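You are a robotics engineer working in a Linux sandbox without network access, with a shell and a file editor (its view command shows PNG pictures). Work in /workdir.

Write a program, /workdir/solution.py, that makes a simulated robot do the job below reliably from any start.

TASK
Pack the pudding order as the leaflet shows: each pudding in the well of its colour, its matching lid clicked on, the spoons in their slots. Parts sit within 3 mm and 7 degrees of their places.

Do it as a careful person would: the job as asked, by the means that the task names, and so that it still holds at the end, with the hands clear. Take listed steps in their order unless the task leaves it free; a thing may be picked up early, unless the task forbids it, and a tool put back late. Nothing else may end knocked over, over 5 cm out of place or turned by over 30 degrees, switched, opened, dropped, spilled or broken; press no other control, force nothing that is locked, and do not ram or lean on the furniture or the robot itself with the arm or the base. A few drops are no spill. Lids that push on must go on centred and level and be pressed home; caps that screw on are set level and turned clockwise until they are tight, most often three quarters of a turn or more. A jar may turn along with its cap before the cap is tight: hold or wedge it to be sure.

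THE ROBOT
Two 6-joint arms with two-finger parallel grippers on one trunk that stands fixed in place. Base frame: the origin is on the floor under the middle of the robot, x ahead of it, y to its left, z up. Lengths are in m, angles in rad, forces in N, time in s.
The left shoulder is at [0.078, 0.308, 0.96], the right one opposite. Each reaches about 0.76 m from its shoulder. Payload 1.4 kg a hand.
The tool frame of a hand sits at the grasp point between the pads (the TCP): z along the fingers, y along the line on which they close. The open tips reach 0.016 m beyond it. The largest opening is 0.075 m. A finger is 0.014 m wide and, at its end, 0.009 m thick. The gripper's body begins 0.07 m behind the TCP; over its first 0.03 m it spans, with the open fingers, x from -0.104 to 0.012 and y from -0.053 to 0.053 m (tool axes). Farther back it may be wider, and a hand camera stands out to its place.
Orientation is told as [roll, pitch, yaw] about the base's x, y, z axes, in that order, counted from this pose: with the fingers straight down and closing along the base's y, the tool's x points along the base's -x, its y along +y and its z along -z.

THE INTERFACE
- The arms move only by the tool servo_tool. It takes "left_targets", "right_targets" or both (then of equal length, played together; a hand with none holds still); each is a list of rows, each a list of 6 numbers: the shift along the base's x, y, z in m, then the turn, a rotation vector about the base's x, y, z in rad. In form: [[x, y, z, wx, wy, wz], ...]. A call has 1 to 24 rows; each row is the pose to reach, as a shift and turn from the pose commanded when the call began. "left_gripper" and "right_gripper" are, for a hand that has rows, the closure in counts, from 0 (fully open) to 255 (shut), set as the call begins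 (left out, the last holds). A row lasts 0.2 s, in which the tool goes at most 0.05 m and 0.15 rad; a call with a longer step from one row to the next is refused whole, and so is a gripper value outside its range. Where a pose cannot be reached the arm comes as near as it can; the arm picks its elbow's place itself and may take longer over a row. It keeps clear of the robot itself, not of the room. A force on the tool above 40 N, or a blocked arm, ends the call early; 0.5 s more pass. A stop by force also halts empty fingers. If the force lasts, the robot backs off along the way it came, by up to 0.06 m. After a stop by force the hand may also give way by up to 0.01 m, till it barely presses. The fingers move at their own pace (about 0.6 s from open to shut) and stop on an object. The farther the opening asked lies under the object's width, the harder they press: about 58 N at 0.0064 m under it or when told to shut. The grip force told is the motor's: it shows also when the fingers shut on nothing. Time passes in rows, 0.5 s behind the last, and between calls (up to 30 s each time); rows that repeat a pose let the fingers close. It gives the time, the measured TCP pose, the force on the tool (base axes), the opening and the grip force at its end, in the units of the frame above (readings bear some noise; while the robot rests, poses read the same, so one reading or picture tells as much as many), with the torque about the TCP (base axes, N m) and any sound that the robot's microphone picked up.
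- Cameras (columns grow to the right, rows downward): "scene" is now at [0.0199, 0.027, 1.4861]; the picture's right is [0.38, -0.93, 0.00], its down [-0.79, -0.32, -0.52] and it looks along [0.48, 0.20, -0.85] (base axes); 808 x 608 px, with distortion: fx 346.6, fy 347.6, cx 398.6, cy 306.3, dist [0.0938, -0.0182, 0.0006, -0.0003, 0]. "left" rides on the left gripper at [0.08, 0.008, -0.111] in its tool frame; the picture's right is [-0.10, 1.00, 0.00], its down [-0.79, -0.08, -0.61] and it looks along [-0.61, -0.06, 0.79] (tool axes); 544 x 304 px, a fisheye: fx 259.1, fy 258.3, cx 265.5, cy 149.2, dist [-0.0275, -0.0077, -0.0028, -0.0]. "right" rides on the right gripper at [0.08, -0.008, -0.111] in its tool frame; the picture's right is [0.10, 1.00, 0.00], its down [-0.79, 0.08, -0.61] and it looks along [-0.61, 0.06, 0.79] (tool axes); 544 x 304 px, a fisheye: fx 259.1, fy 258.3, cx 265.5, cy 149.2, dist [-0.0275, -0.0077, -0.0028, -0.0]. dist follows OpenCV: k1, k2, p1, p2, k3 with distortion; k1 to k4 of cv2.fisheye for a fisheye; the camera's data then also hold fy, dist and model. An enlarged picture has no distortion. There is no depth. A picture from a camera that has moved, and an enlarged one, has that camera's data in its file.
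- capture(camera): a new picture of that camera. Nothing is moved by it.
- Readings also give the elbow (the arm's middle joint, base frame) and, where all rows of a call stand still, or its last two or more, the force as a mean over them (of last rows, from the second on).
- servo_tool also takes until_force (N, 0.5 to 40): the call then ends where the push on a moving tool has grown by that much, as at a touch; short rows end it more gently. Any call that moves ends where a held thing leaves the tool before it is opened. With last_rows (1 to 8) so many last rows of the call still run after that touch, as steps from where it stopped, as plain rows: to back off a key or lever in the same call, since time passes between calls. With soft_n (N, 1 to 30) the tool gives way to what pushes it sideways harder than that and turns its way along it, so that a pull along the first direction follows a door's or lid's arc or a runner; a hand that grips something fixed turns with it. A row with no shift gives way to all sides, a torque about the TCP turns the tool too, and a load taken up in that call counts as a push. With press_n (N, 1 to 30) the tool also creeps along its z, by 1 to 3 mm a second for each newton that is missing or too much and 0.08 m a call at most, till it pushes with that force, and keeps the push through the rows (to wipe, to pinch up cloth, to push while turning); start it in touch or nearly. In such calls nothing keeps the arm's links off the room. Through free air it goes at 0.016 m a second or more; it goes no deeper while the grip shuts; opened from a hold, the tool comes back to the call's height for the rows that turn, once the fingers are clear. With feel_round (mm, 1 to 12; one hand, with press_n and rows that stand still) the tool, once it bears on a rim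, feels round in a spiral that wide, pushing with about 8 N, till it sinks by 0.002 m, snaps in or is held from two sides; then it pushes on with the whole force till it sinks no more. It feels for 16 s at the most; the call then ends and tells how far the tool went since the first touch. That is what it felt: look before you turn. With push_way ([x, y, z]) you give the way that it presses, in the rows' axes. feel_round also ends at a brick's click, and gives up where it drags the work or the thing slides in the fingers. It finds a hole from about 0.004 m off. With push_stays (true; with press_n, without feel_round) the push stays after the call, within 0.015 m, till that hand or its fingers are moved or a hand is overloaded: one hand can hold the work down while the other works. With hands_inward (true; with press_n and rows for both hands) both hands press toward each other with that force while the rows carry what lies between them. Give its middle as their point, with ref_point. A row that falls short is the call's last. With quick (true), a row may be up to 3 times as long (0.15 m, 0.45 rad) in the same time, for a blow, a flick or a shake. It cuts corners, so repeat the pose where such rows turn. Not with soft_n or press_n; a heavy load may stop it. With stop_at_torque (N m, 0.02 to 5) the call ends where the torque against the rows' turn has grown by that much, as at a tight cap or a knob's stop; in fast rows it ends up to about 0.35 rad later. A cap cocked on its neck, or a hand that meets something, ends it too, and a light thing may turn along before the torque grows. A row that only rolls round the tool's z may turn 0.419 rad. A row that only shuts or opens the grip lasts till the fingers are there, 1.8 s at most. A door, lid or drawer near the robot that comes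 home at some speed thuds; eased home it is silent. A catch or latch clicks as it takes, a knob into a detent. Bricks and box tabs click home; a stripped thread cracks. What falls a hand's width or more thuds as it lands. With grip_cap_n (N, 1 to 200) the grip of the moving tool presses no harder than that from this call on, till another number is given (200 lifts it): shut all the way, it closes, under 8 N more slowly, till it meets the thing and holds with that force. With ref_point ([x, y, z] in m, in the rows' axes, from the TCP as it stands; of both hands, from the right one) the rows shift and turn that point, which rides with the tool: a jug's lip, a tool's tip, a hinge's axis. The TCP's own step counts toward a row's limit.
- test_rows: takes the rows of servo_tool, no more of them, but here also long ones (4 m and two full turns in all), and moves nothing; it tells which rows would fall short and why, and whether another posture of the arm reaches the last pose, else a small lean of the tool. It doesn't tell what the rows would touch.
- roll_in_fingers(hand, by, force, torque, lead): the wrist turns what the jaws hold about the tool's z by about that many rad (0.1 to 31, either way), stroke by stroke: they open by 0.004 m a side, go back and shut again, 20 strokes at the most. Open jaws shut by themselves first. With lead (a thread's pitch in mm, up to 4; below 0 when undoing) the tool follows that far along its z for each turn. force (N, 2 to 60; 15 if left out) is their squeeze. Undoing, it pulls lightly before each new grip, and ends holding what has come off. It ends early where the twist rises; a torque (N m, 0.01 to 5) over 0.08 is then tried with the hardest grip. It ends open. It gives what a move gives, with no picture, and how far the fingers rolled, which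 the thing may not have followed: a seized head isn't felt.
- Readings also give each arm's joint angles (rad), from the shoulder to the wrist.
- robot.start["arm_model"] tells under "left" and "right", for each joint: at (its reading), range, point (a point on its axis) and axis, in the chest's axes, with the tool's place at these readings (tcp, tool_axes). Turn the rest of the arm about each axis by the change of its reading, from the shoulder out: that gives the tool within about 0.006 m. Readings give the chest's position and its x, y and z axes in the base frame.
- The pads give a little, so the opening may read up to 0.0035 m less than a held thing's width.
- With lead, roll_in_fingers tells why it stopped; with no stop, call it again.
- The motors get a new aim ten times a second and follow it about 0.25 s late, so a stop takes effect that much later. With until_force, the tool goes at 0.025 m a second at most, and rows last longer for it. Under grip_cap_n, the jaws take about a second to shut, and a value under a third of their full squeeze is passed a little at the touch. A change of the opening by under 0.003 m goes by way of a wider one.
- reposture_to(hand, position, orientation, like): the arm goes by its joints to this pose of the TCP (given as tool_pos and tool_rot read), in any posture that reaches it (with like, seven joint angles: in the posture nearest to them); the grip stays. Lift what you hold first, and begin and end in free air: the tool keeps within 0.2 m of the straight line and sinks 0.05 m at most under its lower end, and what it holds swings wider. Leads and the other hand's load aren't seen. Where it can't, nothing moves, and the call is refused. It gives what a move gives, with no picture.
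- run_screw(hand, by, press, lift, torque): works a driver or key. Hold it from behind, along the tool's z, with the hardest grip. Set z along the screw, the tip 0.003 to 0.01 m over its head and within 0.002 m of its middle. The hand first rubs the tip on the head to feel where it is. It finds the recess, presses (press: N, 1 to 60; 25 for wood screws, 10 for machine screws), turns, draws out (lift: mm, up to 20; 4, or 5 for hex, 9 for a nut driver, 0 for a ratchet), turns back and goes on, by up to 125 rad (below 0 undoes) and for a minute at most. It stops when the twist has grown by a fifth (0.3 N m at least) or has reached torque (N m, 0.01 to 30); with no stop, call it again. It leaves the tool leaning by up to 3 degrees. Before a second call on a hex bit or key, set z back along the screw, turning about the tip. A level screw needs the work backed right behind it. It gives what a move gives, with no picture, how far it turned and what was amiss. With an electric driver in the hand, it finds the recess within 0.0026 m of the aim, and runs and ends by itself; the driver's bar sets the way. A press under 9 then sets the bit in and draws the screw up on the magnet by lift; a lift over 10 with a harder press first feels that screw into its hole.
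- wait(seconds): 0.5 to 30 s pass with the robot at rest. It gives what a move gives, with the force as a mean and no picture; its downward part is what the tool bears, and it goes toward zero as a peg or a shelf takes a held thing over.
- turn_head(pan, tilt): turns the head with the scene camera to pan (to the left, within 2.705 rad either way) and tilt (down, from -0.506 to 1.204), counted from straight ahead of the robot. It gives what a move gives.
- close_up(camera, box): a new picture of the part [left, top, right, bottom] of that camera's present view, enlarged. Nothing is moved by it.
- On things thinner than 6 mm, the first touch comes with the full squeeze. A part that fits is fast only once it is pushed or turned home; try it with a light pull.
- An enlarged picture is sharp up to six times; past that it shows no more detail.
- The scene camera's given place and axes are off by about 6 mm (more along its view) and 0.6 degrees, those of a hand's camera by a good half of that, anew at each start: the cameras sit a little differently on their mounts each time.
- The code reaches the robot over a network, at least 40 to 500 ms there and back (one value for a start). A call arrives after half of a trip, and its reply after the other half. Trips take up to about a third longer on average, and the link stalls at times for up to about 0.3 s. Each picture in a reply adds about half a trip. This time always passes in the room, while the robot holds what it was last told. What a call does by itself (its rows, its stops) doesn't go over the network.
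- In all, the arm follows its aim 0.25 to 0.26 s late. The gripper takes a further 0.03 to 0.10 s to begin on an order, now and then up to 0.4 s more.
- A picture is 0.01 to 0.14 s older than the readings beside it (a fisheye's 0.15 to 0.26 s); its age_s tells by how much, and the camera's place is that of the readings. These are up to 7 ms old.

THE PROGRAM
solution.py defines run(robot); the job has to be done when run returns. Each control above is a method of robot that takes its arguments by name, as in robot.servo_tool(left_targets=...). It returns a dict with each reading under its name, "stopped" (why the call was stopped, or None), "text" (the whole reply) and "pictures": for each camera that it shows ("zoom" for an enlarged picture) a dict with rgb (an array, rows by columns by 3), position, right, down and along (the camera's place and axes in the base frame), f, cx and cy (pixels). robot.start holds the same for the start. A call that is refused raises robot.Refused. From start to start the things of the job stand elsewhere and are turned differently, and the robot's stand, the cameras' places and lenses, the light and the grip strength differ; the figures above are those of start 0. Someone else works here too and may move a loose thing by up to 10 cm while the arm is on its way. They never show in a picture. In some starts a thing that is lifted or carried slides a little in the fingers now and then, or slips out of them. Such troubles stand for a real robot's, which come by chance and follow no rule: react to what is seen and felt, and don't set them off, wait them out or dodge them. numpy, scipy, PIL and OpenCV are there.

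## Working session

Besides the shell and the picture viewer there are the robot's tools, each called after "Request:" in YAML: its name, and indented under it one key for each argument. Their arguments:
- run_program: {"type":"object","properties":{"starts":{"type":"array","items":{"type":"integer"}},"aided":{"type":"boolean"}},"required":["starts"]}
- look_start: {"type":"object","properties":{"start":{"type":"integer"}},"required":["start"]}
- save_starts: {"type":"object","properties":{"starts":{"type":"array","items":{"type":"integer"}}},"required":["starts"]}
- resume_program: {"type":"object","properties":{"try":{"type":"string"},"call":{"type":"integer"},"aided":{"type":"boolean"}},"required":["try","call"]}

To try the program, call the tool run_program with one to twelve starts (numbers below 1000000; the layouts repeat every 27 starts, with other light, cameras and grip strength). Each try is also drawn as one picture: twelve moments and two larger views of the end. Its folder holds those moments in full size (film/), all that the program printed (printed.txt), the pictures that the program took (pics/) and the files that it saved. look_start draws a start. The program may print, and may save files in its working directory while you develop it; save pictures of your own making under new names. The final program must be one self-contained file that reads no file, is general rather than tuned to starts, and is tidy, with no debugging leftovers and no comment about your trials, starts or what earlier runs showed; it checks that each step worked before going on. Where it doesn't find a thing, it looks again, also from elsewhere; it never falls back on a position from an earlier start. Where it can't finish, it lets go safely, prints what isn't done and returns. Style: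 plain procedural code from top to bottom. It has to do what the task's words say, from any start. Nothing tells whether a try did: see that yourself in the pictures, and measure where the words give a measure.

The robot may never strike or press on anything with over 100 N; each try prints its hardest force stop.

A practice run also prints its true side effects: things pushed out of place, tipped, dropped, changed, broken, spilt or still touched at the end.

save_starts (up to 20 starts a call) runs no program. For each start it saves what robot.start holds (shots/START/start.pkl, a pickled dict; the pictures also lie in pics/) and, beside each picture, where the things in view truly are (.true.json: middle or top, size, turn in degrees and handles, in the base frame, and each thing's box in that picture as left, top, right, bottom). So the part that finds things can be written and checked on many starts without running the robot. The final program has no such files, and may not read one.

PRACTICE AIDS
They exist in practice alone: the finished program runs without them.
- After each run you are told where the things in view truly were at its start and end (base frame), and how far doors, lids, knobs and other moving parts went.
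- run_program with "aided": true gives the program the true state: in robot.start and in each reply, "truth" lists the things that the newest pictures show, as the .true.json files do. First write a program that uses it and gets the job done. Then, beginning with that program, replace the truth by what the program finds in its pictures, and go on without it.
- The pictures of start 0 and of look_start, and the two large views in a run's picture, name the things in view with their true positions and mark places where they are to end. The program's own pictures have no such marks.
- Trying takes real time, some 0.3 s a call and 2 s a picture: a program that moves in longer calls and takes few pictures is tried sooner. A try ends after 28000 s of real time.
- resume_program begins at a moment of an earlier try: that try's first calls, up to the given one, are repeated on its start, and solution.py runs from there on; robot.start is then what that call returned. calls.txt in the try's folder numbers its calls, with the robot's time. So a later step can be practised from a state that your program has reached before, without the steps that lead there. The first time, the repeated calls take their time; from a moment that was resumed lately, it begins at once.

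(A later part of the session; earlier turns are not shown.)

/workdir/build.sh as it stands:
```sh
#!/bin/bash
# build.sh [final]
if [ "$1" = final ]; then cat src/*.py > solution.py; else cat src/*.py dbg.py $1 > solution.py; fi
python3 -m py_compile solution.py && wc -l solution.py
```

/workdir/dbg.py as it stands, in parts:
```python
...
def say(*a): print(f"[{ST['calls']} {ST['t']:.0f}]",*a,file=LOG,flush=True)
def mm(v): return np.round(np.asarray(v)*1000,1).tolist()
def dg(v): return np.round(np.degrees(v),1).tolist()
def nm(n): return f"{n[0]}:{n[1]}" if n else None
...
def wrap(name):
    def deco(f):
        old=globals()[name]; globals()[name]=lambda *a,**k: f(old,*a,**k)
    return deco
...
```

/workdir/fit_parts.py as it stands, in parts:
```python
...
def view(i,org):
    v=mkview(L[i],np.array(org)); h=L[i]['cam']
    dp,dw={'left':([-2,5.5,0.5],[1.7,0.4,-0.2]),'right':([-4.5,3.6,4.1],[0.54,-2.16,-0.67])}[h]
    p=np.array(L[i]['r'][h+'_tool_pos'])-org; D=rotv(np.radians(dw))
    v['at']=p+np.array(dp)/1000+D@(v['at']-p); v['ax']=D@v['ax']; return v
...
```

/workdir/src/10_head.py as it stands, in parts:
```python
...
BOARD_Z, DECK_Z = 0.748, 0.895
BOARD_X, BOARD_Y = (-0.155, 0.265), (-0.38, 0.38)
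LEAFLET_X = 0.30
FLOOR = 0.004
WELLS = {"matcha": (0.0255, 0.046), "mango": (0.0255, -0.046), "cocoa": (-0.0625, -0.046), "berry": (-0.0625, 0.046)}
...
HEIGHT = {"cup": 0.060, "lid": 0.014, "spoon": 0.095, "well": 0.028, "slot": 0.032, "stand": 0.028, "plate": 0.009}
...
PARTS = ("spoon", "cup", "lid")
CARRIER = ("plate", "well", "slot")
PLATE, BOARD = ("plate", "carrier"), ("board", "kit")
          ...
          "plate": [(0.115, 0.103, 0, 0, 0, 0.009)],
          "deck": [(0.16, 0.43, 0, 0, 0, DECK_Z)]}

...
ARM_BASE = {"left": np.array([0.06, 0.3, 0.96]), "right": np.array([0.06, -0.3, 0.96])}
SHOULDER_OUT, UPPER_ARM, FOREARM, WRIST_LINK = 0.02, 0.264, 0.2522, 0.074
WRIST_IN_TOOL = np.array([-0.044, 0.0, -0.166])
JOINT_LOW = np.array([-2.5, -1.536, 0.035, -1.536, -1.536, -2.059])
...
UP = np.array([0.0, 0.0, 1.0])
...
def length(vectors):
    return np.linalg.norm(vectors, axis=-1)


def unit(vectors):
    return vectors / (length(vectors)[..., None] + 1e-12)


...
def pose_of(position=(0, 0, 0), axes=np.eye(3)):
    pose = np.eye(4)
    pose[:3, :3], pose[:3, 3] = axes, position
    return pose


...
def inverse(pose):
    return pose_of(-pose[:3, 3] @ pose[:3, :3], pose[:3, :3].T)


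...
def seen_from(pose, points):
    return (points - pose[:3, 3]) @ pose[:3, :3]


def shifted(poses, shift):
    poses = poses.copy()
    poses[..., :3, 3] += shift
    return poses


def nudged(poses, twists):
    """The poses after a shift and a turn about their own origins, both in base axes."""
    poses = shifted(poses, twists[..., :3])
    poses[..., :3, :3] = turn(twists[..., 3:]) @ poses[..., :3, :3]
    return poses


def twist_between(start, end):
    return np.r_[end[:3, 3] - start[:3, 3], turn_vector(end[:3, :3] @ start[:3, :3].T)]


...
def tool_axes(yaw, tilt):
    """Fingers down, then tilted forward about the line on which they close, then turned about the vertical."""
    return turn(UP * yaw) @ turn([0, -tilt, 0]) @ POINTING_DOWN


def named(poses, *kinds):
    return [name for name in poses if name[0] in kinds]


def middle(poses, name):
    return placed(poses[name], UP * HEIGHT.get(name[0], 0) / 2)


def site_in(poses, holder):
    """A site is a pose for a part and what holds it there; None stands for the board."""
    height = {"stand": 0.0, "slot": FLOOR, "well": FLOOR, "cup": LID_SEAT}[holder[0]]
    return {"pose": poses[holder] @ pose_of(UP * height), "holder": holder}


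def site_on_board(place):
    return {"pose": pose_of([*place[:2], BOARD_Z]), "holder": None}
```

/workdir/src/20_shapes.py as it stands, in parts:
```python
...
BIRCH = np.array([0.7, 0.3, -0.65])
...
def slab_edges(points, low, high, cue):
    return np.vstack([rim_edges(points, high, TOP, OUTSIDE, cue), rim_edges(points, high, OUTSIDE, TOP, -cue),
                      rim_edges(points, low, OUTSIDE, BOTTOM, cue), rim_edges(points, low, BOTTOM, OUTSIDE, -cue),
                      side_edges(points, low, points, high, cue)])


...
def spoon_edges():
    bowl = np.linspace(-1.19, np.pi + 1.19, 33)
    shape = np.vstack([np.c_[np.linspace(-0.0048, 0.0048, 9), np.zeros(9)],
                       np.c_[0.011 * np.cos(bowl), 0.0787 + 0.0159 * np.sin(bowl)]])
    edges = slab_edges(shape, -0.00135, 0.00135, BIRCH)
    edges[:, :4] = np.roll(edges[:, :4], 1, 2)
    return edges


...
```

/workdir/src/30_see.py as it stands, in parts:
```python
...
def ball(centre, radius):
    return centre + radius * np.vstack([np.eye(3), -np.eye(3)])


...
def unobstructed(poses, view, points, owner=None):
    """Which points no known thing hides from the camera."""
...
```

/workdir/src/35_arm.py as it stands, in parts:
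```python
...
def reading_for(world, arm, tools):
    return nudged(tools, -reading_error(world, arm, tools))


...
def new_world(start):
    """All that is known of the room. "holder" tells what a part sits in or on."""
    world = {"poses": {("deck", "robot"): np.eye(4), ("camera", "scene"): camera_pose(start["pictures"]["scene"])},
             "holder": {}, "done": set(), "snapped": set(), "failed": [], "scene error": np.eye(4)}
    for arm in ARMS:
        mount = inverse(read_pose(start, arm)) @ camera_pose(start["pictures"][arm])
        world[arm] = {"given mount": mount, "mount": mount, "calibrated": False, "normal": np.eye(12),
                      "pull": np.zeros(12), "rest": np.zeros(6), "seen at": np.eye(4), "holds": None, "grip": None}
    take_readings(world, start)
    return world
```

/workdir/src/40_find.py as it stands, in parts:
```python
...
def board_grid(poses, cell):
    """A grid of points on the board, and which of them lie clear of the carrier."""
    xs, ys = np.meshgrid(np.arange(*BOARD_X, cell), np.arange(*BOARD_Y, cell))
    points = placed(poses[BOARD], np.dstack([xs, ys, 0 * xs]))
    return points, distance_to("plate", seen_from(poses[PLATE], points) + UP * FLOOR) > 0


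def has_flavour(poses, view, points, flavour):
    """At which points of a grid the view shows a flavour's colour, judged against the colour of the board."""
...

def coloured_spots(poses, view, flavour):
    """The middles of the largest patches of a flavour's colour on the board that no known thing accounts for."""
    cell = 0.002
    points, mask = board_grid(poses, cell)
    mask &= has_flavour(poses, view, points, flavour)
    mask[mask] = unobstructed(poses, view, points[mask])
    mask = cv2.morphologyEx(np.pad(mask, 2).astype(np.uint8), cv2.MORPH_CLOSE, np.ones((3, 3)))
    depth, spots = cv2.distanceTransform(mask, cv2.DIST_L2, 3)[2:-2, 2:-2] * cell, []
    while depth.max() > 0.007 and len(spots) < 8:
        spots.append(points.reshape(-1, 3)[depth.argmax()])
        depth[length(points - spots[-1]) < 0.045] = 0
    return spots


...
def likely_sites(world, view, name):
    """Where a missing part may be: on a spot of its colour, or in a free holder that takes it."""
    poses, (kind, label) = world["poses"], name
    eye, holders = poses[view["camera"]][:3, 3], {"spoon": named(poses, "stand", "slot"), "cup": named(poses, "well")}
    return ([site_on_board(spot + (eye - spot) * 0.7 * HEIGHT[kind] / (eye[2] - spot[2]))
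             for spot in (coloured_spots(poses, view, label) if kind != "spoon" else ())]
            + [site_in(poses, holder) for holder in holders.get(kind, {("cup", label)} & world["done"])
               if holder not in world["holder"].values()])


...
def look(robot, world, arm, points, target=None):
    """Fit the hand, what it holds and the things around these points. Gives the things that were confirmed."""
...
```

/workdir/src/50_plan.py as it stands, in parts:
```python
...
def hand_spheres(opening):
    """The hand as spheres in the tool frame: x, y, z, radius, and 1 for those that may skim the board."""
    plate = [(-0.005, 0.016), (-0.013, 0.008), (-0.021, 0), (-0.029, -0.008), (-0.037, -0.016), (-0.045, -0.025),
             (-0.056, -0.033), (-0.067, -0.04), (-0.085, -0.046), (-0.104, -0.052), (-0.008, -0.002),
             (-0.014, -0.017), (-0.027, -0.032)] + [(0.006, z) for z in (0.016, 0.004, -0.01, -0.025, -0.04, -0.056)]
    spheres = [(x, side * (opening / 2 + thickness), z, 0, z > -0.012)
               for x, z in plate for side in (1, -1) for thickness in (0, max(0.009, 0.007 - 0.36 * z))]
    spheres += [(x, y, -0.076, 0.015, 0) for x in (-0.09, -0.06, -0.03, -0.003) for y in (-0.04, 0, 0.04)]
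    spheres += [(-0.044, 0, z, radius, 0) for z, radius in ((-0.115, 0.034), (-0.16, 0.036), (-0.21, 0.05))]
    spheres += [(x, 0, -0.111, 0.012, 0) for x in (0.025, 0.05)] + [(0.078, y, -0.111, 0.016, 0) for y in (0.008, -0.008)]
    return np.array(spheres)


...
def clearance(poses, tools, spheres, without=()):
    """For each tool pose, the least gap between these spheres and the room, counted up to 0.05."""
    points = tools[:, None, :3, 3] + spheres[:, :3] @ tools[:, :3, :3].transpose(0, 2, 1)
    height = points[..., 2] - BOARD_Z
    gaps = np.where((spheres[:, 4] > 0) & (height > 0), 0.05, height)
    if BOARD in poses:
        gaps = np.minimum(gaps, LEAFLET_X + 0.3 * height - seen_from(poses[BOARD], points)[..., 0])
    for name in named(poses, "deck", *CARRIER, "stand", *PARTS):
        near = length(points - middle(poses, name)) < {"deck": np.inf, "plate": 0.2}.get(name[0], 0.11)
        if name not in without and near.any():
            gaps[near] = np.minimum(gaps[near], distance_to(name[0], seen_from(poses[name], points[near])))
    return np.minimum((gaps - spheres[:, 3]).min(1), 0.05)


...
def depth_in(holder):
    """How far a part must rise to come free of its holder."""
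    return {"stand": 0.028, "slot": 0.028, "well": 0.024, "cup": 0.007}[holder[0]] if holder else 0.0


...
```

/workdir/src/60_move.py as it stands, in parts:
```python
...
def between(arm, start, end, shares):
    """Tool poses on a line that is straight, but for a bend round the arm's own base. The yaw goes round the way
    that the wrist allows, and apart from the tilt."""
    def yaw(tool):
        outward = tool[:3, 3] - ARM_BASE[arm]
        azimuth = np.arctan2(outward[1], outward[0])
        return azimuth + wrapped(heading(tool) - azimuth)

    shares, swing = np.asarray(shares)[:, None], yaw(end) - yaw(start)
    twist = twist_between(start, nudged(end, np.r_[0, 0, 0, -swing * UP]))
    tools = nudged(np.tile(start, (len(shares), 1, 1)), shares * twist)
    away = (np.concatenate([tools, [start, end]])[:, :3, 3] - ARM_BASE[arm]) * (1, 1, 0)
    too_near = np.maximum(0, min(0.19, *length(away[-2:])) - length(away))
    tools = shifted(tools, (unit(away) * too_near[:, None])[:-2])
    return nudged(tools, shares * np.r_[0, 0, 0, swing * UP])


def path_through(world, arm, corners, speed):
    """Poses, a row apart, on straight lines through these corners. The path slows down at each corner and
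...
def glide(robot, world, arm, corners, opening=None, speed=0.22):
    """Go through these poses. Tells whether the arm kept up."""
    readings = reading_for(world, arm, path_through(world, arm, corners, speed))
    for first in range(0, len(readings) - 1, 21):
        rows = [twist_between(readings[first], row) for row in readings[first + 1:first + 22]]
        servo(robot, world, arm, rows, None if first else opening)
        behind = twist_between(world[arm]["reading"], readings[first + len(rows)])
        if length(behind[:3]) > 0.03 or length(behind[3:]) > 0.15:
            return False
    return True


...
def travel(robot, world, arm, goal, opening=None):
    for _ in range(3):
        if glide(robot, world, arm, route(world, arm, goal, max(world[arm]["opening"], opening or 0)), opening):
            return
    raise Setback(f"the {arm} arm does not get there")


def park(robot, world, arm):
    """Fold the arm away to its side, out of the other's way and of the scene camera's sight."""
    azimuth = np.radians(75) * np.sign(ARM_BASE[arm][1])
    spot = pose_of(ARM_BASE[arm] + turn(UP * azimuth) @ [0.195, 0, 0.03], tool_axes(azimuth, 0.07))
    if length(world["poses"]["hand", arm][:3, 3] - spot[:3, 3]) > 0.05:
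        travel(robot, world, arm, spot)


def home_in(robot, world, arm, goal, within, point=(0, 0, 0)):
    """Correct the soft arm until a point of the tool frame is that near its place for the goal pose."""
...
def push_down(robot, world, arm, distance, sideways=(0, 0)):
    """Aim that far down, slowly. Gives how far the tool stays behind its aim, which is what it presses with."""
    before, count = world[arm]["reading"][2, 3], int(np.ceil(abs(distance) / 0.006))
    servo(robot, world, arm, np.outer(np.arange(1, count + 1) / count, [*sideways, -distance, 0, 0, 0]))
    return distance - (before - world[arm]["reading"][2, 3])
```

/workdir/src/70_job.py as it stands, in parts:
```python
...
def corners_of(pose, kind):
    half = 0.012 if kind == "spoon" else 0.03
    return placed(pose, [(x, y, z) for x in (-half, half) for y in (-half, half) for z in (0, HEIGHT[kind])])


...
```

```bash
cd /workdir; cp -r src old/src_019; python3 - <<'EOF'
import re
def sub(f,a,b,n=1):
    s=open(f).read(); assert s.count(a)>=1,(f,a); open(f,'w').write(s.replace(a,b) if n==0 else s.replace(a,b,n))
sub('src/20_shapes.py','''    bowl = np.linspace(-1.19, np.pi + 1.19, 33)
    shape = np.vstack([np.c_[np.linspace(-0.0048, 0.0048, 9), np.zeros(9)],
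                       np.c_[0.011 * np.cos(bowl), 0.0787 + 0.0159 * np.sin(bowl)]])
    edges = slab_edges(shape, -0.00135, 0.00135, BIRCH)''','''    bowl, tip = np.linspace(-1.149, np.pi + 1.149, 33), np.linspace(-0.0045, 0.0045, 19)
    shape = np.vstack([np.c_[tip, np.interp(np.abs(tip), (0.003, 0.0045), (0, 0.004))],
                       np.c_[0.011 * np.cos(bowl), 0.0787 + 0.0159 * np.sin(bowl)]])
    edges = slab_edges(shape, -0.00125, 0.00125, BIRCH)''')
sub('src/10_head.py','LEAFLET_X = 0.30\n','LEAFLET_X, SHELF_X, SHELF_Z = 0.30, 0.20, 1.243\n')
sub('src/10_head.py','''          "deck": [(0.16, 0.43, 0, 0, 0, DECK_Z)]}''','''          "deck": [(0.16, 0.43, 0, 0, 0, DECK_Z)],
          "base": [(0, 0, 0.08, 0, -0.1, 0.045)]}''')
sub('src/10_head.py','WRIST_IN_TOOL = np.array([-0.044, 0.0, -0.166])','WRIST_IN_TOOL, CAMERA_IN_TOOL = np.array([-0.044, 0.0, -0.166]), np.array([0.08, 0.0, -0.111])')
sub('src/35_arm.py','''        mount = inverse(read_pose''','''        world["poses"]["base", arm] = pose_of(ARM_BASE[arm])
        mount = inverse(read_pose''')
sub('src/50_plan.py','((-0.115, 0.034), (-0.16, 0.036), (-0.21, 0.05))','((-0.115, 0.034), (-0.16, 0.036), (-0.21, 0.05), (-0.24, 0.05))')
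sub('src/50_plan.py','''        gaps = np.minimum(gaps, LEAFLET_X + 0.3 * height - seen_from(poses[BOARD], points)[..., 0])
    for name in named(poses, "deck", *CARRIER, "stand", *PARTS):
        near = length(points - middle(poses, name)) < {"deck": np.inf, "plate": 0.2}.get(name[0], 0.11)''','''        back = seen_from(poses[BOARD], points)[..., 0]
        gaps = np.min([gaps, LEAFLET_X + 0.3 * height - back, np.maximum(SHELF_X - back, SHELF_Z - points[..., 2])], 0)
    for name in named(poses, "deck", "base", *CARRIER, "stand", *PARTS):
        near = length(points - middle(poses, name)) < {"deck": np.inf, "base": 0.2, "plate": 0.2}.get(name[0], 0.11)''')
sub('src/60_move.py','''    tools = nudged(np.tile(start, (len(shares), 1, 1)), shares * twist)
    away = (np.concatenate([tools, [start, end]])[:, :3, 3] - ARM_BASE[arm]) * (1, 1, 0)
    too_near = np.maximum(0, min(0.19, *length(away[-2:])) - length(away))
    tools = shifted(tools, (unit(away) * too_near[:, None])[:-2])
    return nudged(tools, shares * np.r_[0, 0, 0, swing * UP])
''','''    tools = nudged(nudged(np.tile(start, (len(shares), 1, 1)), shares * twist), shares * np.r_[0, 0, 0, swing * UP])
    tools = np.concatenate([tools, [start, end]])
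    away = (tools[:, :3, 3] - ARM_BASE[arm]) * (1, 1, 0)
    room = length(away) + np.minimum(0, 0.07 + (tools[:, :3, :3] @ CAMERA_IN_TOOL * unit(away)).sum(1))
    return shifted(tools, unit(away) * np.maximum(0, min(0.19, *room[-2:]) - room)[:, None])[:-2]
''')
sub('src/60_move.py','''    readings = reading_for(world, arm, path_through(world, arm, corners, speed))
    for first''','''    path = reading_for(world, arm, path_through(world, arm, corners, speed))
    readings = [path[0]]
    for start, end in zip(path, path[1:]):
        step = twist_between(start, end)
        count = 1 + int(max(length(step[:3]) / 0.049, length(step[3:]) / 0.148))
        readings += [nudged(start, step * (part + 1) / count) for part in range(count)]
    for first''')
sub('src/60_move.py','''[0.195, 0, 0.03], tool_axes(azimuth, 0.07))
    if length(world["poses"]["hand", arm][:3, 3] - spot[:3, 3]) > 0.05:
        travel''','''[0.205, 0, -0.015], tool_axes(azimuth, 0.07))
    above = (world["poses"]["hand", arm] - spot)[:3, 3]
    if length(above) > 0.05:
        if above[2] > 0.015:
            glide(robot, world, arm, [shifted(world["poses"]["hand", arm], -above[2] * UP)])
        travel''')
# colour spots at the part's height
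sub('src/40_find.py','''def coloured_spots(poses, view, flavour):
    """The middles of the largest patches of a flavour's colour on the board that no known thing accounts for."""
    cell = 0.002
    points, mask = board_grid(poses, cell)
    mask &= has_flavour(poses, view, points, flavour)''','''def coloured_spots(poses, view, name):
    """The middles of the largest patches of a part's colour over the board that no known thing accounts for."""
    cell = 0.002
    points, mask = board_grid(poses, cell)
    points = points + 0.7 * HEIGHT[name[0]] * UP
    mask &= has_flavour(poses, view, points, name[1])''')
sub('src/40_find.py','''    eye, holders = poses[view["camera"]][:3, 3], {"spoon": named(poses, "stand", "slot"), "cup": named(poses, "well")}
    return ([site_on_board(spot + (eye - spot) * 0.7 * HEIGHT[kind] / (eye[2] - spot[2]))
             for spot in (coloured_spots(poses, view, label) if kind != "spoon" else ())]''','''    holders = {"spoon": named(poses, "stand", "slot"), "cup": named(poses, "well")}
    return ([site_on_board(spot) for spot in (coloured_spots(poses, view, name) if kind != "spoon" else ())]''')
EOF
cat tsurvey.py
```

```text
from dev import *
import dev
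from reach import truth_things
class Fake:
    pass
def test(run):
    F=fits(run); k=[i for i,r in enumerate(F) if len(r['views'])==2 and all(v['camera'][1]=='scene' for v in r['views'])][0]
    r=load(run,k); s=int(rundir(run).split('start')[1]); T=truth_things(json.load(open(f'shots/{s if s<40 else s%27}/pics/000_scene.true.json'))['things'])
    w=new_world(pickle.load(open(f'shots/{s%27}/start.pkl','rb'))); P=w['poses']
    P.update({n:p for n,p in r['out'].items() if n[0] in CARRIER+('finger',) or n==('camera','scene')}); P.update(board_poses(P[PLATE]))
    t=time.time(); log=[]
    ofit=dev.fit
    def spy(*a,**k):
        o=ofit(*a,**k); log.append(round(float(backing(o[1],'scene',a[2])),2)); return o
    dev.fit=spy
    for n in sorted(ORDER,key=lambda p:p[0])*2:
        if n in P: continue
        log.clear(); seek(w,r['views'],n); ref=T.get(w['holder'].get(n) or n)
        print(f"{n[0][:2]}{str(n[1])[:3]}",len(log),sorted(log)[::-1][:4],None if n not in P or ref is None else np.round((inverse(P[PLATE])@P[n]-inverse(T[PLATE])@ref)[:2,3]*1000).tolist(),end='; ')
    dev.fit=ofit
    print('\n==',run,round(time.time()-t))
for run in sys.argv[1:]: test(run)
```

```bash
cd /workdir; export OMP_NUM_THREADS=1 OPENBLAS_NUM_THREADS=1; python3 - <<'EOF'
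def sub(f,a,b,n=1):
    s=open(f).read(); assert s.count(a)>=1,(f,a); open(f,'w').write(s.replace(a,b) if n==0 else s.replace(a,b,n))
sub('src/40_find.py','''    cell = 0.002
    points, mask = board_grid(poses, cell)
    points = points + 0.7 * HEIGHT[name[0]] * UP
    mask &= has_flavour(poses, view, points, name[1])
    mask[mask] = unobstructed(poses, view, points[mask])''','''    cell, height = 0.002, 0.7 * HEIGHT[name[0]]
    points, mask = board_grid(poses, cell)
    points += height * UP
    mask &= has_flavour(poses, view, points, name[1])
    rays = points[mask] - poses[view["camera"]][:3, 3]
    mask[mask] = unobstructed(poses, view, points[mask] - rays * height / rays[:, 2:])''')
EOF
(python3 tsurvey.py 19.60 19.57 19.61 19.63 19.66 > tmp/o1.txt 2>&1 &  python3 tsurvey.py 19.68 19.72 19.73 18.58 18.67 > tmp/o2.txt 2>&1; wait); cat tmp/o1.txt tmp/o2.txt | sed 's/sp[0-3] [0-9] \[[^]]*\] \[[^]]*\]; //g'
```

```text
cumat 2 [0.97, 0.41] [0.0, 1.0]; cuman 15 [0.96, 0.4, 0.39, 0.38] [0.0, -1.0]; cucoc 13 [0.94, 0.69, 0.42, 0.41] [0.0, 1.0]; cuber 7 [0.97, 0.96, 0.43, 0.39] [0.0, 0.0]; limat 1 [0.85] [2.0, -0.0]; liman 6 [0.97, 0.89, 0.82, 0.46] [2.0, -0.0]; licoc 1 [0.98] [0.0, -1.0]; liber 1 [0.95] [1.0, -0.0]; 
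== 19.60 13
cumat 2 [0.91, 0.43] [0.0, 1.0]; cuman 14 [0.92, 0.41, 0.4, 0.39] [2.0, 2.0]; cucoc 11 [0.9, 0.89, 0.88, 0.47] [2.0, 2.0]; cuber 6 [0.92, 0.46, 0.45, 0.35] [-0.0, -0.0]; limat 2 [0.98, 0.89] [2.0, -0.0]; liman 3 [0.94, 0.89, 0.25] [2.0, 0.0]; licoc 1 [0.95] [2.0, -1.0]; liber 1 [0.93] [2.0, -1.0]; sp3 10 [0.99, 0.21, 0.2, 0.18] [0.0, 0.0]; 
== 19.57 11
cumat 12 [0.83, 0.83, 0.79, 0.43] [1.0, 1.0]; cuman 19 [0.9, 0.89, 0.52, 0.48] [1.0, 2.0]; cucoc 13 [0.98, 0.47, 0.45, 0.44] [0.0, 1.0]; cuber 7 [0.95, 0.39, 0.39, 0.39] [-0.0, 0.0]; limat 1 [0.85] [2.0, -1.0]; liman 1 [0.92] [2.0, 1.0]; licoc 1 [0.92] [1.0, -1.0]; liber 2 [0.89, 0.89] [2.0, 1.0]; 
== 19.61 14
cumat 6 [0.99, 0.57, 0.56, 0.54] [-1.0, -0.0]; cuman 2 [0.97, 0.48] [1.0, 1.0]; cucoc 11 [0.96, 0.64, 0.56, 0.56] [1.0, 1.0]; cuber 2 [0.94, 0.42] [-0.0, 0.0]; limat 1 [0.95] [1.0, -0.0]; liman 1 [0.91] [1.0, 0.0]; licoc 1 [0.95] [1.0, -0.0]; liber 1 [0.91] [0.0, -1.0]; sp3 10 [1.0, 0.4, 0.32, 0.29] [0.0, -0.0]; 
== 19.63 8
cumat 2 [0.95, 0.5] [0.0, 1.0]; cuman 24 [0.89, 0.85, 0.47, 0.46] [1.0, 0.0]; cucoc 11 [0.91, 0.9, 0.89, 0.69] [0.0, -0.0]; cuber 7 [0.95, 0.59, 0.48, 0.45] [-0.0, -1.0]; limat 1 [0.85] [1.0, -0.0]; liman 5 [0.89, 0.48, 0.42, 0.4] [1.0, -0.0]; licoc 1 [0.96] [2.0, -0.0]; liber 2 [0.98, 0.9] [1.0, -0.0]; sp2 11 [0.99, 0.7, 0.28, 0.25] [0.0, 0.0]; sp3 10 [0.99, 0.7, 0.28, 0.25] [0.0, -0.0]; 
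== 19.66 12
cumat 6 [0.97, 0.48, 0.47, 0.46] [0.0, 1.0]; cuman 1 [0.97] [1.0, 0.0]; cucoc 13 [0.95, 0.73, 0.5, 0.46] [1.0, 1.0]; cuber 8 [0.99, 0.97, 0.46, 0.43] [-0.0, -0.0]; limat 1 [0.96] [1.0, -0.0]; liman 1 [0.91] [2.0, 1.0]; licoc 1 [0.98] [0.0, -1.0]; liber 1 [0.95] [2.0, 0.0]; 
== 19.68 10
cumat 2 [0.91, 0.49] [1.0, 1.0]; cuman 13 [0.92, 0.88, 0.6, 0.43] [2.0, 2.0]; cucoc 2 [0.94, 0.45] None; cuber 7 [0.96, 0.44, 0.41, 0.4] [-1.0, -2.0]; limat 1 [0.92] [1.0, 0.0]; liman 1 [0.94] [1.0, -0.0]; licoc 1 [0.89] [2.0, -0.0]; liber 1 [0.94] [2.0, 1.0]; sp3 10 [1.0, 0.28, 0.27, 0.23] [0.0, -0.0]; 
== 19.72 9
cumat 2 [0.91, 0.61] [1.0, 1.0]; cuman 14 [0.91, 0.8, 0.48, 0.47] [1.0, 1.0]; cucoc 2 [0.92, 0.5] [1.0, 0.0]; cuber 2 [0.93, 0.5] [0.0, 2.0]; limat 1 [0.94] [1.0, 1.0]; liman 1 [0.92] [1.0, -0.0]; licoc 1 [0.94] [2.0, -1.0]; liber 1 [0.9] [1.0, 0.0]; sp3 10 [0.99, 0.59, 0.2, 0.18] [0.0, -0.0]; 
== 19.73 8
cumat 7 [0.93, 0.89, 0.52, 0.49] [0.0, 0.0]; cuman 13 [0.96, 0.49, 0.47, 0.47] [1.0, 1.0]; cucoc 2 [0.9, 0.48] [1.0, 0.0]; cuber 6 [0.98, 0.46, 0.46, 0.41] [0.0, -1.0]; limat 1 [0.98] [2.0, -1.0]; liman 1 [0.92] [1.0, -0.0]; licoc 1 [0.97] [2.0, -1.0]; liber 1 [0.9] [2.0, -0.0]; sp2 11 [0.97, 0.88, 0.15, 0.1] [0.0, -0.0]; sp3 10 [0.88, 0.1, 0.06, 0.04] [0.0, -0.0]; 
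== 18.58 9
cumat 2 [0.96, 0.4] [1.0, 0.0]; cuman 13 [0.9, 0.88, 0.48, 0.48] [3.0, 1.0]; cucoc 13 [0.93, 0.59, 0.54, 0.54] [2.0, 1.0]; cuber 6 [0.94, 0.53, 0.43, 0.43] [0.0, -0.0]; limat 1 [0.92] [2.0, -1.0]; liman 5 [0.84, 0.54, 0.5, 0.41] [3.0, -1.0]; licoc 1 [0.97] [2.0, -1.0]; liber 1 [0.89] [2.0, -0.0]; 
== 18.67 11
```

```bash
cd /workdir; cat > exp.py <<'EOF'

class Done(BaseException): pass
REC=[]
@wrap('put')
def _(old,robot,world,name,station):
    arm, hand, poses, holder = station["arm"], world[station["arm"]], world["poses"], station["site"]["holder"]
    tilt=round(np.degrees(np.arccos(-station['grasp']['tool'][2,2])))
    if name[0]!='spoon': raise Done()
    if tilt>=40 and holder[0]=='slot' and (name,'p') not in ST:
        ST[name,'p']=1; mouth=depth_in(holder)
        def seat(h=0.0): return shifted(site_in(poses, holder)["pose"] @ station["turn"], UP * h)
        def tool(h): return seat(h) @ inverse(hand["grip"])
        def see():
            pts=np.vstack([corners_of(poses[name], name[0]), ball(seat()[:3, 3], 0.04), ball(seat(-0.03)[:3, 3], 0.04)])
            return look(robot, world, arm, pts, holder)
        def rel(): return seen_from(seat(mouth),poses[name][:3,3])
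        travel(robot, world, arm, tool(mouth + 0.022)); see()
        for dx,dy in ((0,0),(0,-2),(1.3,0),(-1.3,0),(0,-4),(0,1.5),(2.6,-1),(-2.6,-1),(0,3),(0,0)):
            o=seat()[:3,:3]@[dx/1000,dy/1000,0]
            glide(robot, world, arm, [shifted(tool(mouth + 0.008),o)], speed=0.06)
            home_in(robot, world, arm, shifted(tool(mouth + 0.005),o), (0.0008,0.0008,0.002), hand["grip"][:3, 3])
            a=rel(); ok=name in see(); b=rel(); k=len(FITS)-1; ax=dg(twist_between(inverse(seat())@poses[name],np.eye(4))[3:])
            d=b[2]+0.009; lag=push_down(robot,world,arm,d); c=rel()
            say('PROBE',tilt,nm(holder),f'fit{k}','aim',dx,dy,'homed',mm(a),'seen',mm(b),ax,ok,'push',mm(d),'lag',mm(lag),'end',mm(c))
            if lag>0.003: push_down(robot,world,arm,-lag)
            glide(robot, world, arm, [shifted(poses['hand',arm],UP*(0.013-rel()[2]))], speed=0.06)
            if lag>0.003: see()
        ST['n']=ST.get('n',0)+1
        if ST['n']==2: raise Done()
    return old(robot,world,name,station)
@wrap('run')
def _(old,robot):
    try: old(robot)
    except Done: pass
EOF
./build.sh exp.py
```

```text
1675 solution.py
```

Request:
run_program:
  starts: [55,63,72,74]

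```text
start 55: the program ran to its end; ended at 419 s after 223 calls; force stops 0; side effects: pudding spoon is still touched; picture: runs/021_start55/film.png
truly, at the start (base frame, m): matcha pudding middle [0.522, 0.15, 0.778], turned -52.0 degrees; mango pudding middle [0.645, 0.146, 0.778], turned 149.0 degrees; berry pudding middle [0.564, 0.287, 0.778], turned -152.0 degrees; cocoa pudding middle [0.675, -0.103, 0.778], turned -43.0 degrees; birch spoon middle [0.679, 0.028, 0.795], turned -135.0 degrees; birch spoon middle [0.636, -0.014, 0.795], turned -135.0 degrees; birch spoon middle [0.382, -0.269, 0.795], turned -135.0 degrees; birch spoon middle [0.339, -0.311, 0.795], turned -135.0 degrees; green pudding lid middle [0.251, -0.319, 0.755], turned -64.0 degrees; yellow pudding lid middle [0.281, -0.156, 0.755], turned 123.0 degrees; pink pudding lid middle [0.485, -0.279, 0.755], turned 64.0 degrees; brown pudding lid middle [0.342, -0.235, 0.755], turned 49.0 degrees; pulp carrier middle [0.417, -0.049, 0.764], turned -135.0 degrees; pudding board middle [0.456, -0.088, 0.758], turned -135.0 degrees; slim battery pack middle [0.488, -0.375, 1.353], turned -135.0 degrees; slim battery pack middle [0.449, -0.414, 1.353], turned -135.0 degrees
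truly, at the end (base frame, m): matcha pudding middle [0.522, 0.15, 0.778], turned -52.0 degrees; mango pudding middle [0.645, 0.146, 0.778], turned 149.0 degrees; berry pudding middle [0.564, 0.287, 0.778], turned -152.0 degrees; cocoa pudding middle [0.675, -0.103, 0.778], turned -43.0 degrees; birch spoon middle [0.436, -0.152, 0.836], turned -134.0 degrees; birch spoon middle [0.464, -0.123, 0.799], turned -135.0 degrees; birch spoon middle [0.382, -0.269, 0.795], turned -135.0 degrees; birch spoon middle [0.339, -0.311, 0.795], turned -135.0 degrees; green pudding lid middle [0.251, -0.319, 0.755], turned -64.0 degrees; yellow pudding lid middle [0.281, -0.156, 0.755], turned 123.0 degrees; pink pudding lid middle [0.485, -0.279, 0.755], turned 64.0 degrees; brown pudding lid middle [0.342, -0.235, 0.755], turned 50.0 degrees; pudding board middle [0.456, -0.088, 0.758], turned -135.0 degrees; pulp carrier middle [0.417, -0.048, 0.764], turned -135.0 degrees; pudding order leaflet middle [0.684, -0.379, 0.873], turned -125.0 degrees

start 63: the program ran to its end; ended at 488 s after 308 calls; force stops 0; side effects: pudding spoon is still touched; picture: runs/021_start63/film.png
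truly, at the start (base frame, m): matcha pudding middle [0.599, 0.218, 0.778], turned 109.0 degrees; mango pudding middle [0.605, 0.062, 0.778], turned 80.0 degrees; berry pudding middle [0.442, 0.122, 0.778], turned -109.0 degrees; cocoa pudding middle [0.67, -0.086, 0.778], turned -114.0 degrees; birch spoon middle [0.643, -0.007, 0.795], turned -135.0 degrees; birch spoon middle [0.601, -0.049, 0.795], turned -135.0 degrees; birch spoon middle [0.346, -0.304, 0.795], turned -135.0 degrees; birch spoon middle [0.304, -0.346, 0.795], turned -135.0 degrees; green pudding lid middle [0.246, -0.277, 0.755], turned 144.0 degrees; yellow pudding lid middle [0.481, -0.238, 0.755], turned -110.0 degrees; pink pudding lid middle [0.245, -0.403, 0.755], turned -152.0 degrees; brown pudding lid middle [0.36, -0.424, 0.755], turned 63.0 degrees; pulp carrier middle [0.382, -0.085, 0.764], turned -135.0 degrees; pudding board middle [0.421, -0.124, 0.758], turned -135.0 degrees; pudding order leaflet middle [0.669, -0.349, 0.873], turned -137.0 degrees; slim battery pack middle [0.453, -0.41, 1.353], turned -135.0 degrees
truly, at the end (base frame, m): matcha pudding middle [0.599, 0.219, 0.778], turned 109.0 degrees; mango pudding middle [0.605, 0.062, 0.778], turned 80.0 degrees; berry pudding middle [0.442, 0.122, 0.778], turned -109.0 degrees; cocoa pudding middle [0.67, -0.086, 0.778], turned -114.0 degrees; birch spoon middle [0.43, -0.16, 0.799], turned -133.0 degrees; birch spoon middle [0.399, -0.188, 0.839], turned -133.0 degrees; birch spoon middle [0.458, -0.13, 0.799], turned -135.0 degrees; birch spoon middle [0.487, -0.103, 0.799], turned -135.0 degrees; green pudding lid middle [0.246, -0.277, 0.755], turned 144.0 degrees; yellow pudding lid middle [0.481, -0.238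, 0.755], turned -110.0 degrees; pink pudding lid middle [0.245, -0.403, 0.755], turned -152.0 degrees; brown pudding lid middle [0.36, -0.424, 0.755], turned 63.0 degrees; pudding board middle [0.421, -0.124, 0.758], turned -135.0 degrees; pulp carrier middle [0.383, -0.084, 0.764], turned -135.0 degrees; pudding order leaflet middle [0.669, -0.349, 0.873], turned -137.0 degrees

start 72: the program ran to its end; ended at 499 s after 262 calls; force stops 0; side effects: pudding spoon is still touched; picture: runs/021_start72/film.png
truly, at the start (base frame, m): matcha pudding middle [0.499, 0.161, 0.778], turned 96.0 degrees; mango pudding middle [0.653, -0.078, 0.778], turned 168.0 degrees; berry pudding middle [0.755, 0.191, 0.778], turned -41.0 degrees; cocoa pudding middle [0.622, 0.226, 0.778], turned -152.0 degrees; birch spoon middle [0.714, 0.064, 0.795], turned -135.0 degrees; birch spoon middle [0.672, 0.021, 0.795], turned -135.0 degrees; birch spoon middle [0.417, -0.233, 0.795], turned -135.0 degrees; birch spoon middle [0.375, -0.276, 0.795], turned -135.0 degrees; green pudding lid middle [0.358, -0.129, 0.755], turned -102.0 degrees; yellow pudding lid middle [0.265, -0.095, 0.755], turned -135.0 degrees; pink pudding lid middle [0.548, -0.179, 0.755], turned 107.0 degrees; brown pudding lid middle [0.294, -0.351, 0.755], turned 94.0 degrees; pulp carrier middle [0.453, -0.014, 0.764], turned -135.0 degrees; pudding board middle [0.491, -0.053, 0.758], turned -135.0 degrees
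truly, at the end (base frame, m): matcha pudding middle [0.499, 0.161, 0.778], turned 96.0 degrees; mango pudding middle [0.653, -0.078, 0.778], turned 168.0 degrees; berry pudding middle [0.755, 0.191, 0.778], turned -41.0 degrees; cocoa pudding middle [0.622, 0.226, 0.778], turned -152.0 degrees; birch spoon middle [0.528, -0.06, 0.835], turned -132.0 degrees; birch spoon middle [0.557, -0.032, 0.799], turned -135.0 degrees; birch spoon middle [0.417, -0.233, 0.795], turned -135.0 degrees; birch spoon middle [0.375, -0.276, 0.795], turned -135.0 degrees; green pudding lid middle [0.358, -0.129, 0.755], turned -102.0 degrees; yellow pudding lid middle [0.265, -0.095, 0.755], turned -135.0 degrees; pink pudding lid middle [0.548, -0.179, 0.755], turned 107.0 degrees; brown pudding lid middle [0.294, -0.351, 0.755], turned 94.0 degrees; pudding board middle [0.491, -0.053, 0.758], turned -135.0 degrees; pulp carrier middle [0.452, -0.013, 0.764], turned -135.0 degrees; pudding order leaflet middle [0.711, -0.34, 0.873], turned -126.0 degrees

start 74: the program ran to its end; ended at 542 s after 281 calls; force stops 0; side effects: pudding spoon is still touched; picture: runs/021_start74/film.png
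truly, at the start (base frame, m): matcha pudding middle [0.494, 0.12, 0.778], turned -67.0 degrees; mango pudding middle [0.759, 0.021, 0.778], turned 119.0 degrees; berry pudding middle [0.666, -0.085, 0.778], turned -3.0 degrees; cocoa pudding middle [0.557, 0.202, 0.778], turned 106.0 degrees; birch spoon middle [0.679, 0.028, 0.795], turned -135.0 degrees; birch spoon middle [0.636, -0.014, 0.795], turned -135.0 degrees; birch spoon middle [0.382, -0.269, 0.795], turned -135.0 degrees; birch spoon middle [0.339, -0.311, 0.795], turned -135.0 degrees; green pudding lid middle [0.281, -0.263, 0.755], turned 55.0 degrees; yellow pudding lid middle [0.454, -0.249, 0.755], turned -56.0 degrees; pink pudding lid middle [0.559, -0.147, 0.755], turned 120.0 degrees; brown pudding lid middle [0.368, -0.206, 0.755], turned 120.0 degrees; pulp carrier middle [0.417, -0.049, 0.764], turned -135.0 degrees; pudding board middle [0.456, -0.088, 0.758], turned -135.0 degrees; slim battery pack middle [0.488, -0.375, 1.353], turned -135.0 degrees; slim battery pack middle [0.449, -0.414, 1.353], turned -135.0 degrees
truly, at the end (base frame, m): matcha pudding middle [0.494, 0.12, 0.778], turned -67.0 degrees; mango pudding middle [0.759, 0.021, 0.778], turned 119.0 degrees; berry pudding middle [0.666, -0.085, 0.778], turned -3.0 degrees; cocoa pudding middle [0.557, 0.202, 0.778], turned 106.0 degrees; birch spoon middle [0.432, -0.154, 0.834], turned -135.0 degrees; birch spoon middle [0.462, -0.126, 0.799], turned -137.0 degrees; birch spoon middle [0.52, -0.07, 0.799], turned -137.0 degrees; birch spoon middle [0.492, -0.098, 0.799], turned -136.0 degrees; green pudding lid middle [0.281, -0.263, 0.755], turned 55.0 degrees; yellow pudding lid middle [0.454, -0.249, 0.755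], turned -56.0 degrees; pink pudding lid middle [0.559, -0.147, 0.755], turned 120.0 degrees; brown pudding lid middle [0.368, -0.206, 0.755], turned 120.0 degrees; pudding board middle [0.456, -0.088, 0.758], turned -135.0 degrees; pulp carrier middle [0.417, -0.049, 0.764], turned -136.0 degrees; pudding order leaflet middle [0.719, -0.345, 0.873], turned -125.0 degrees
```

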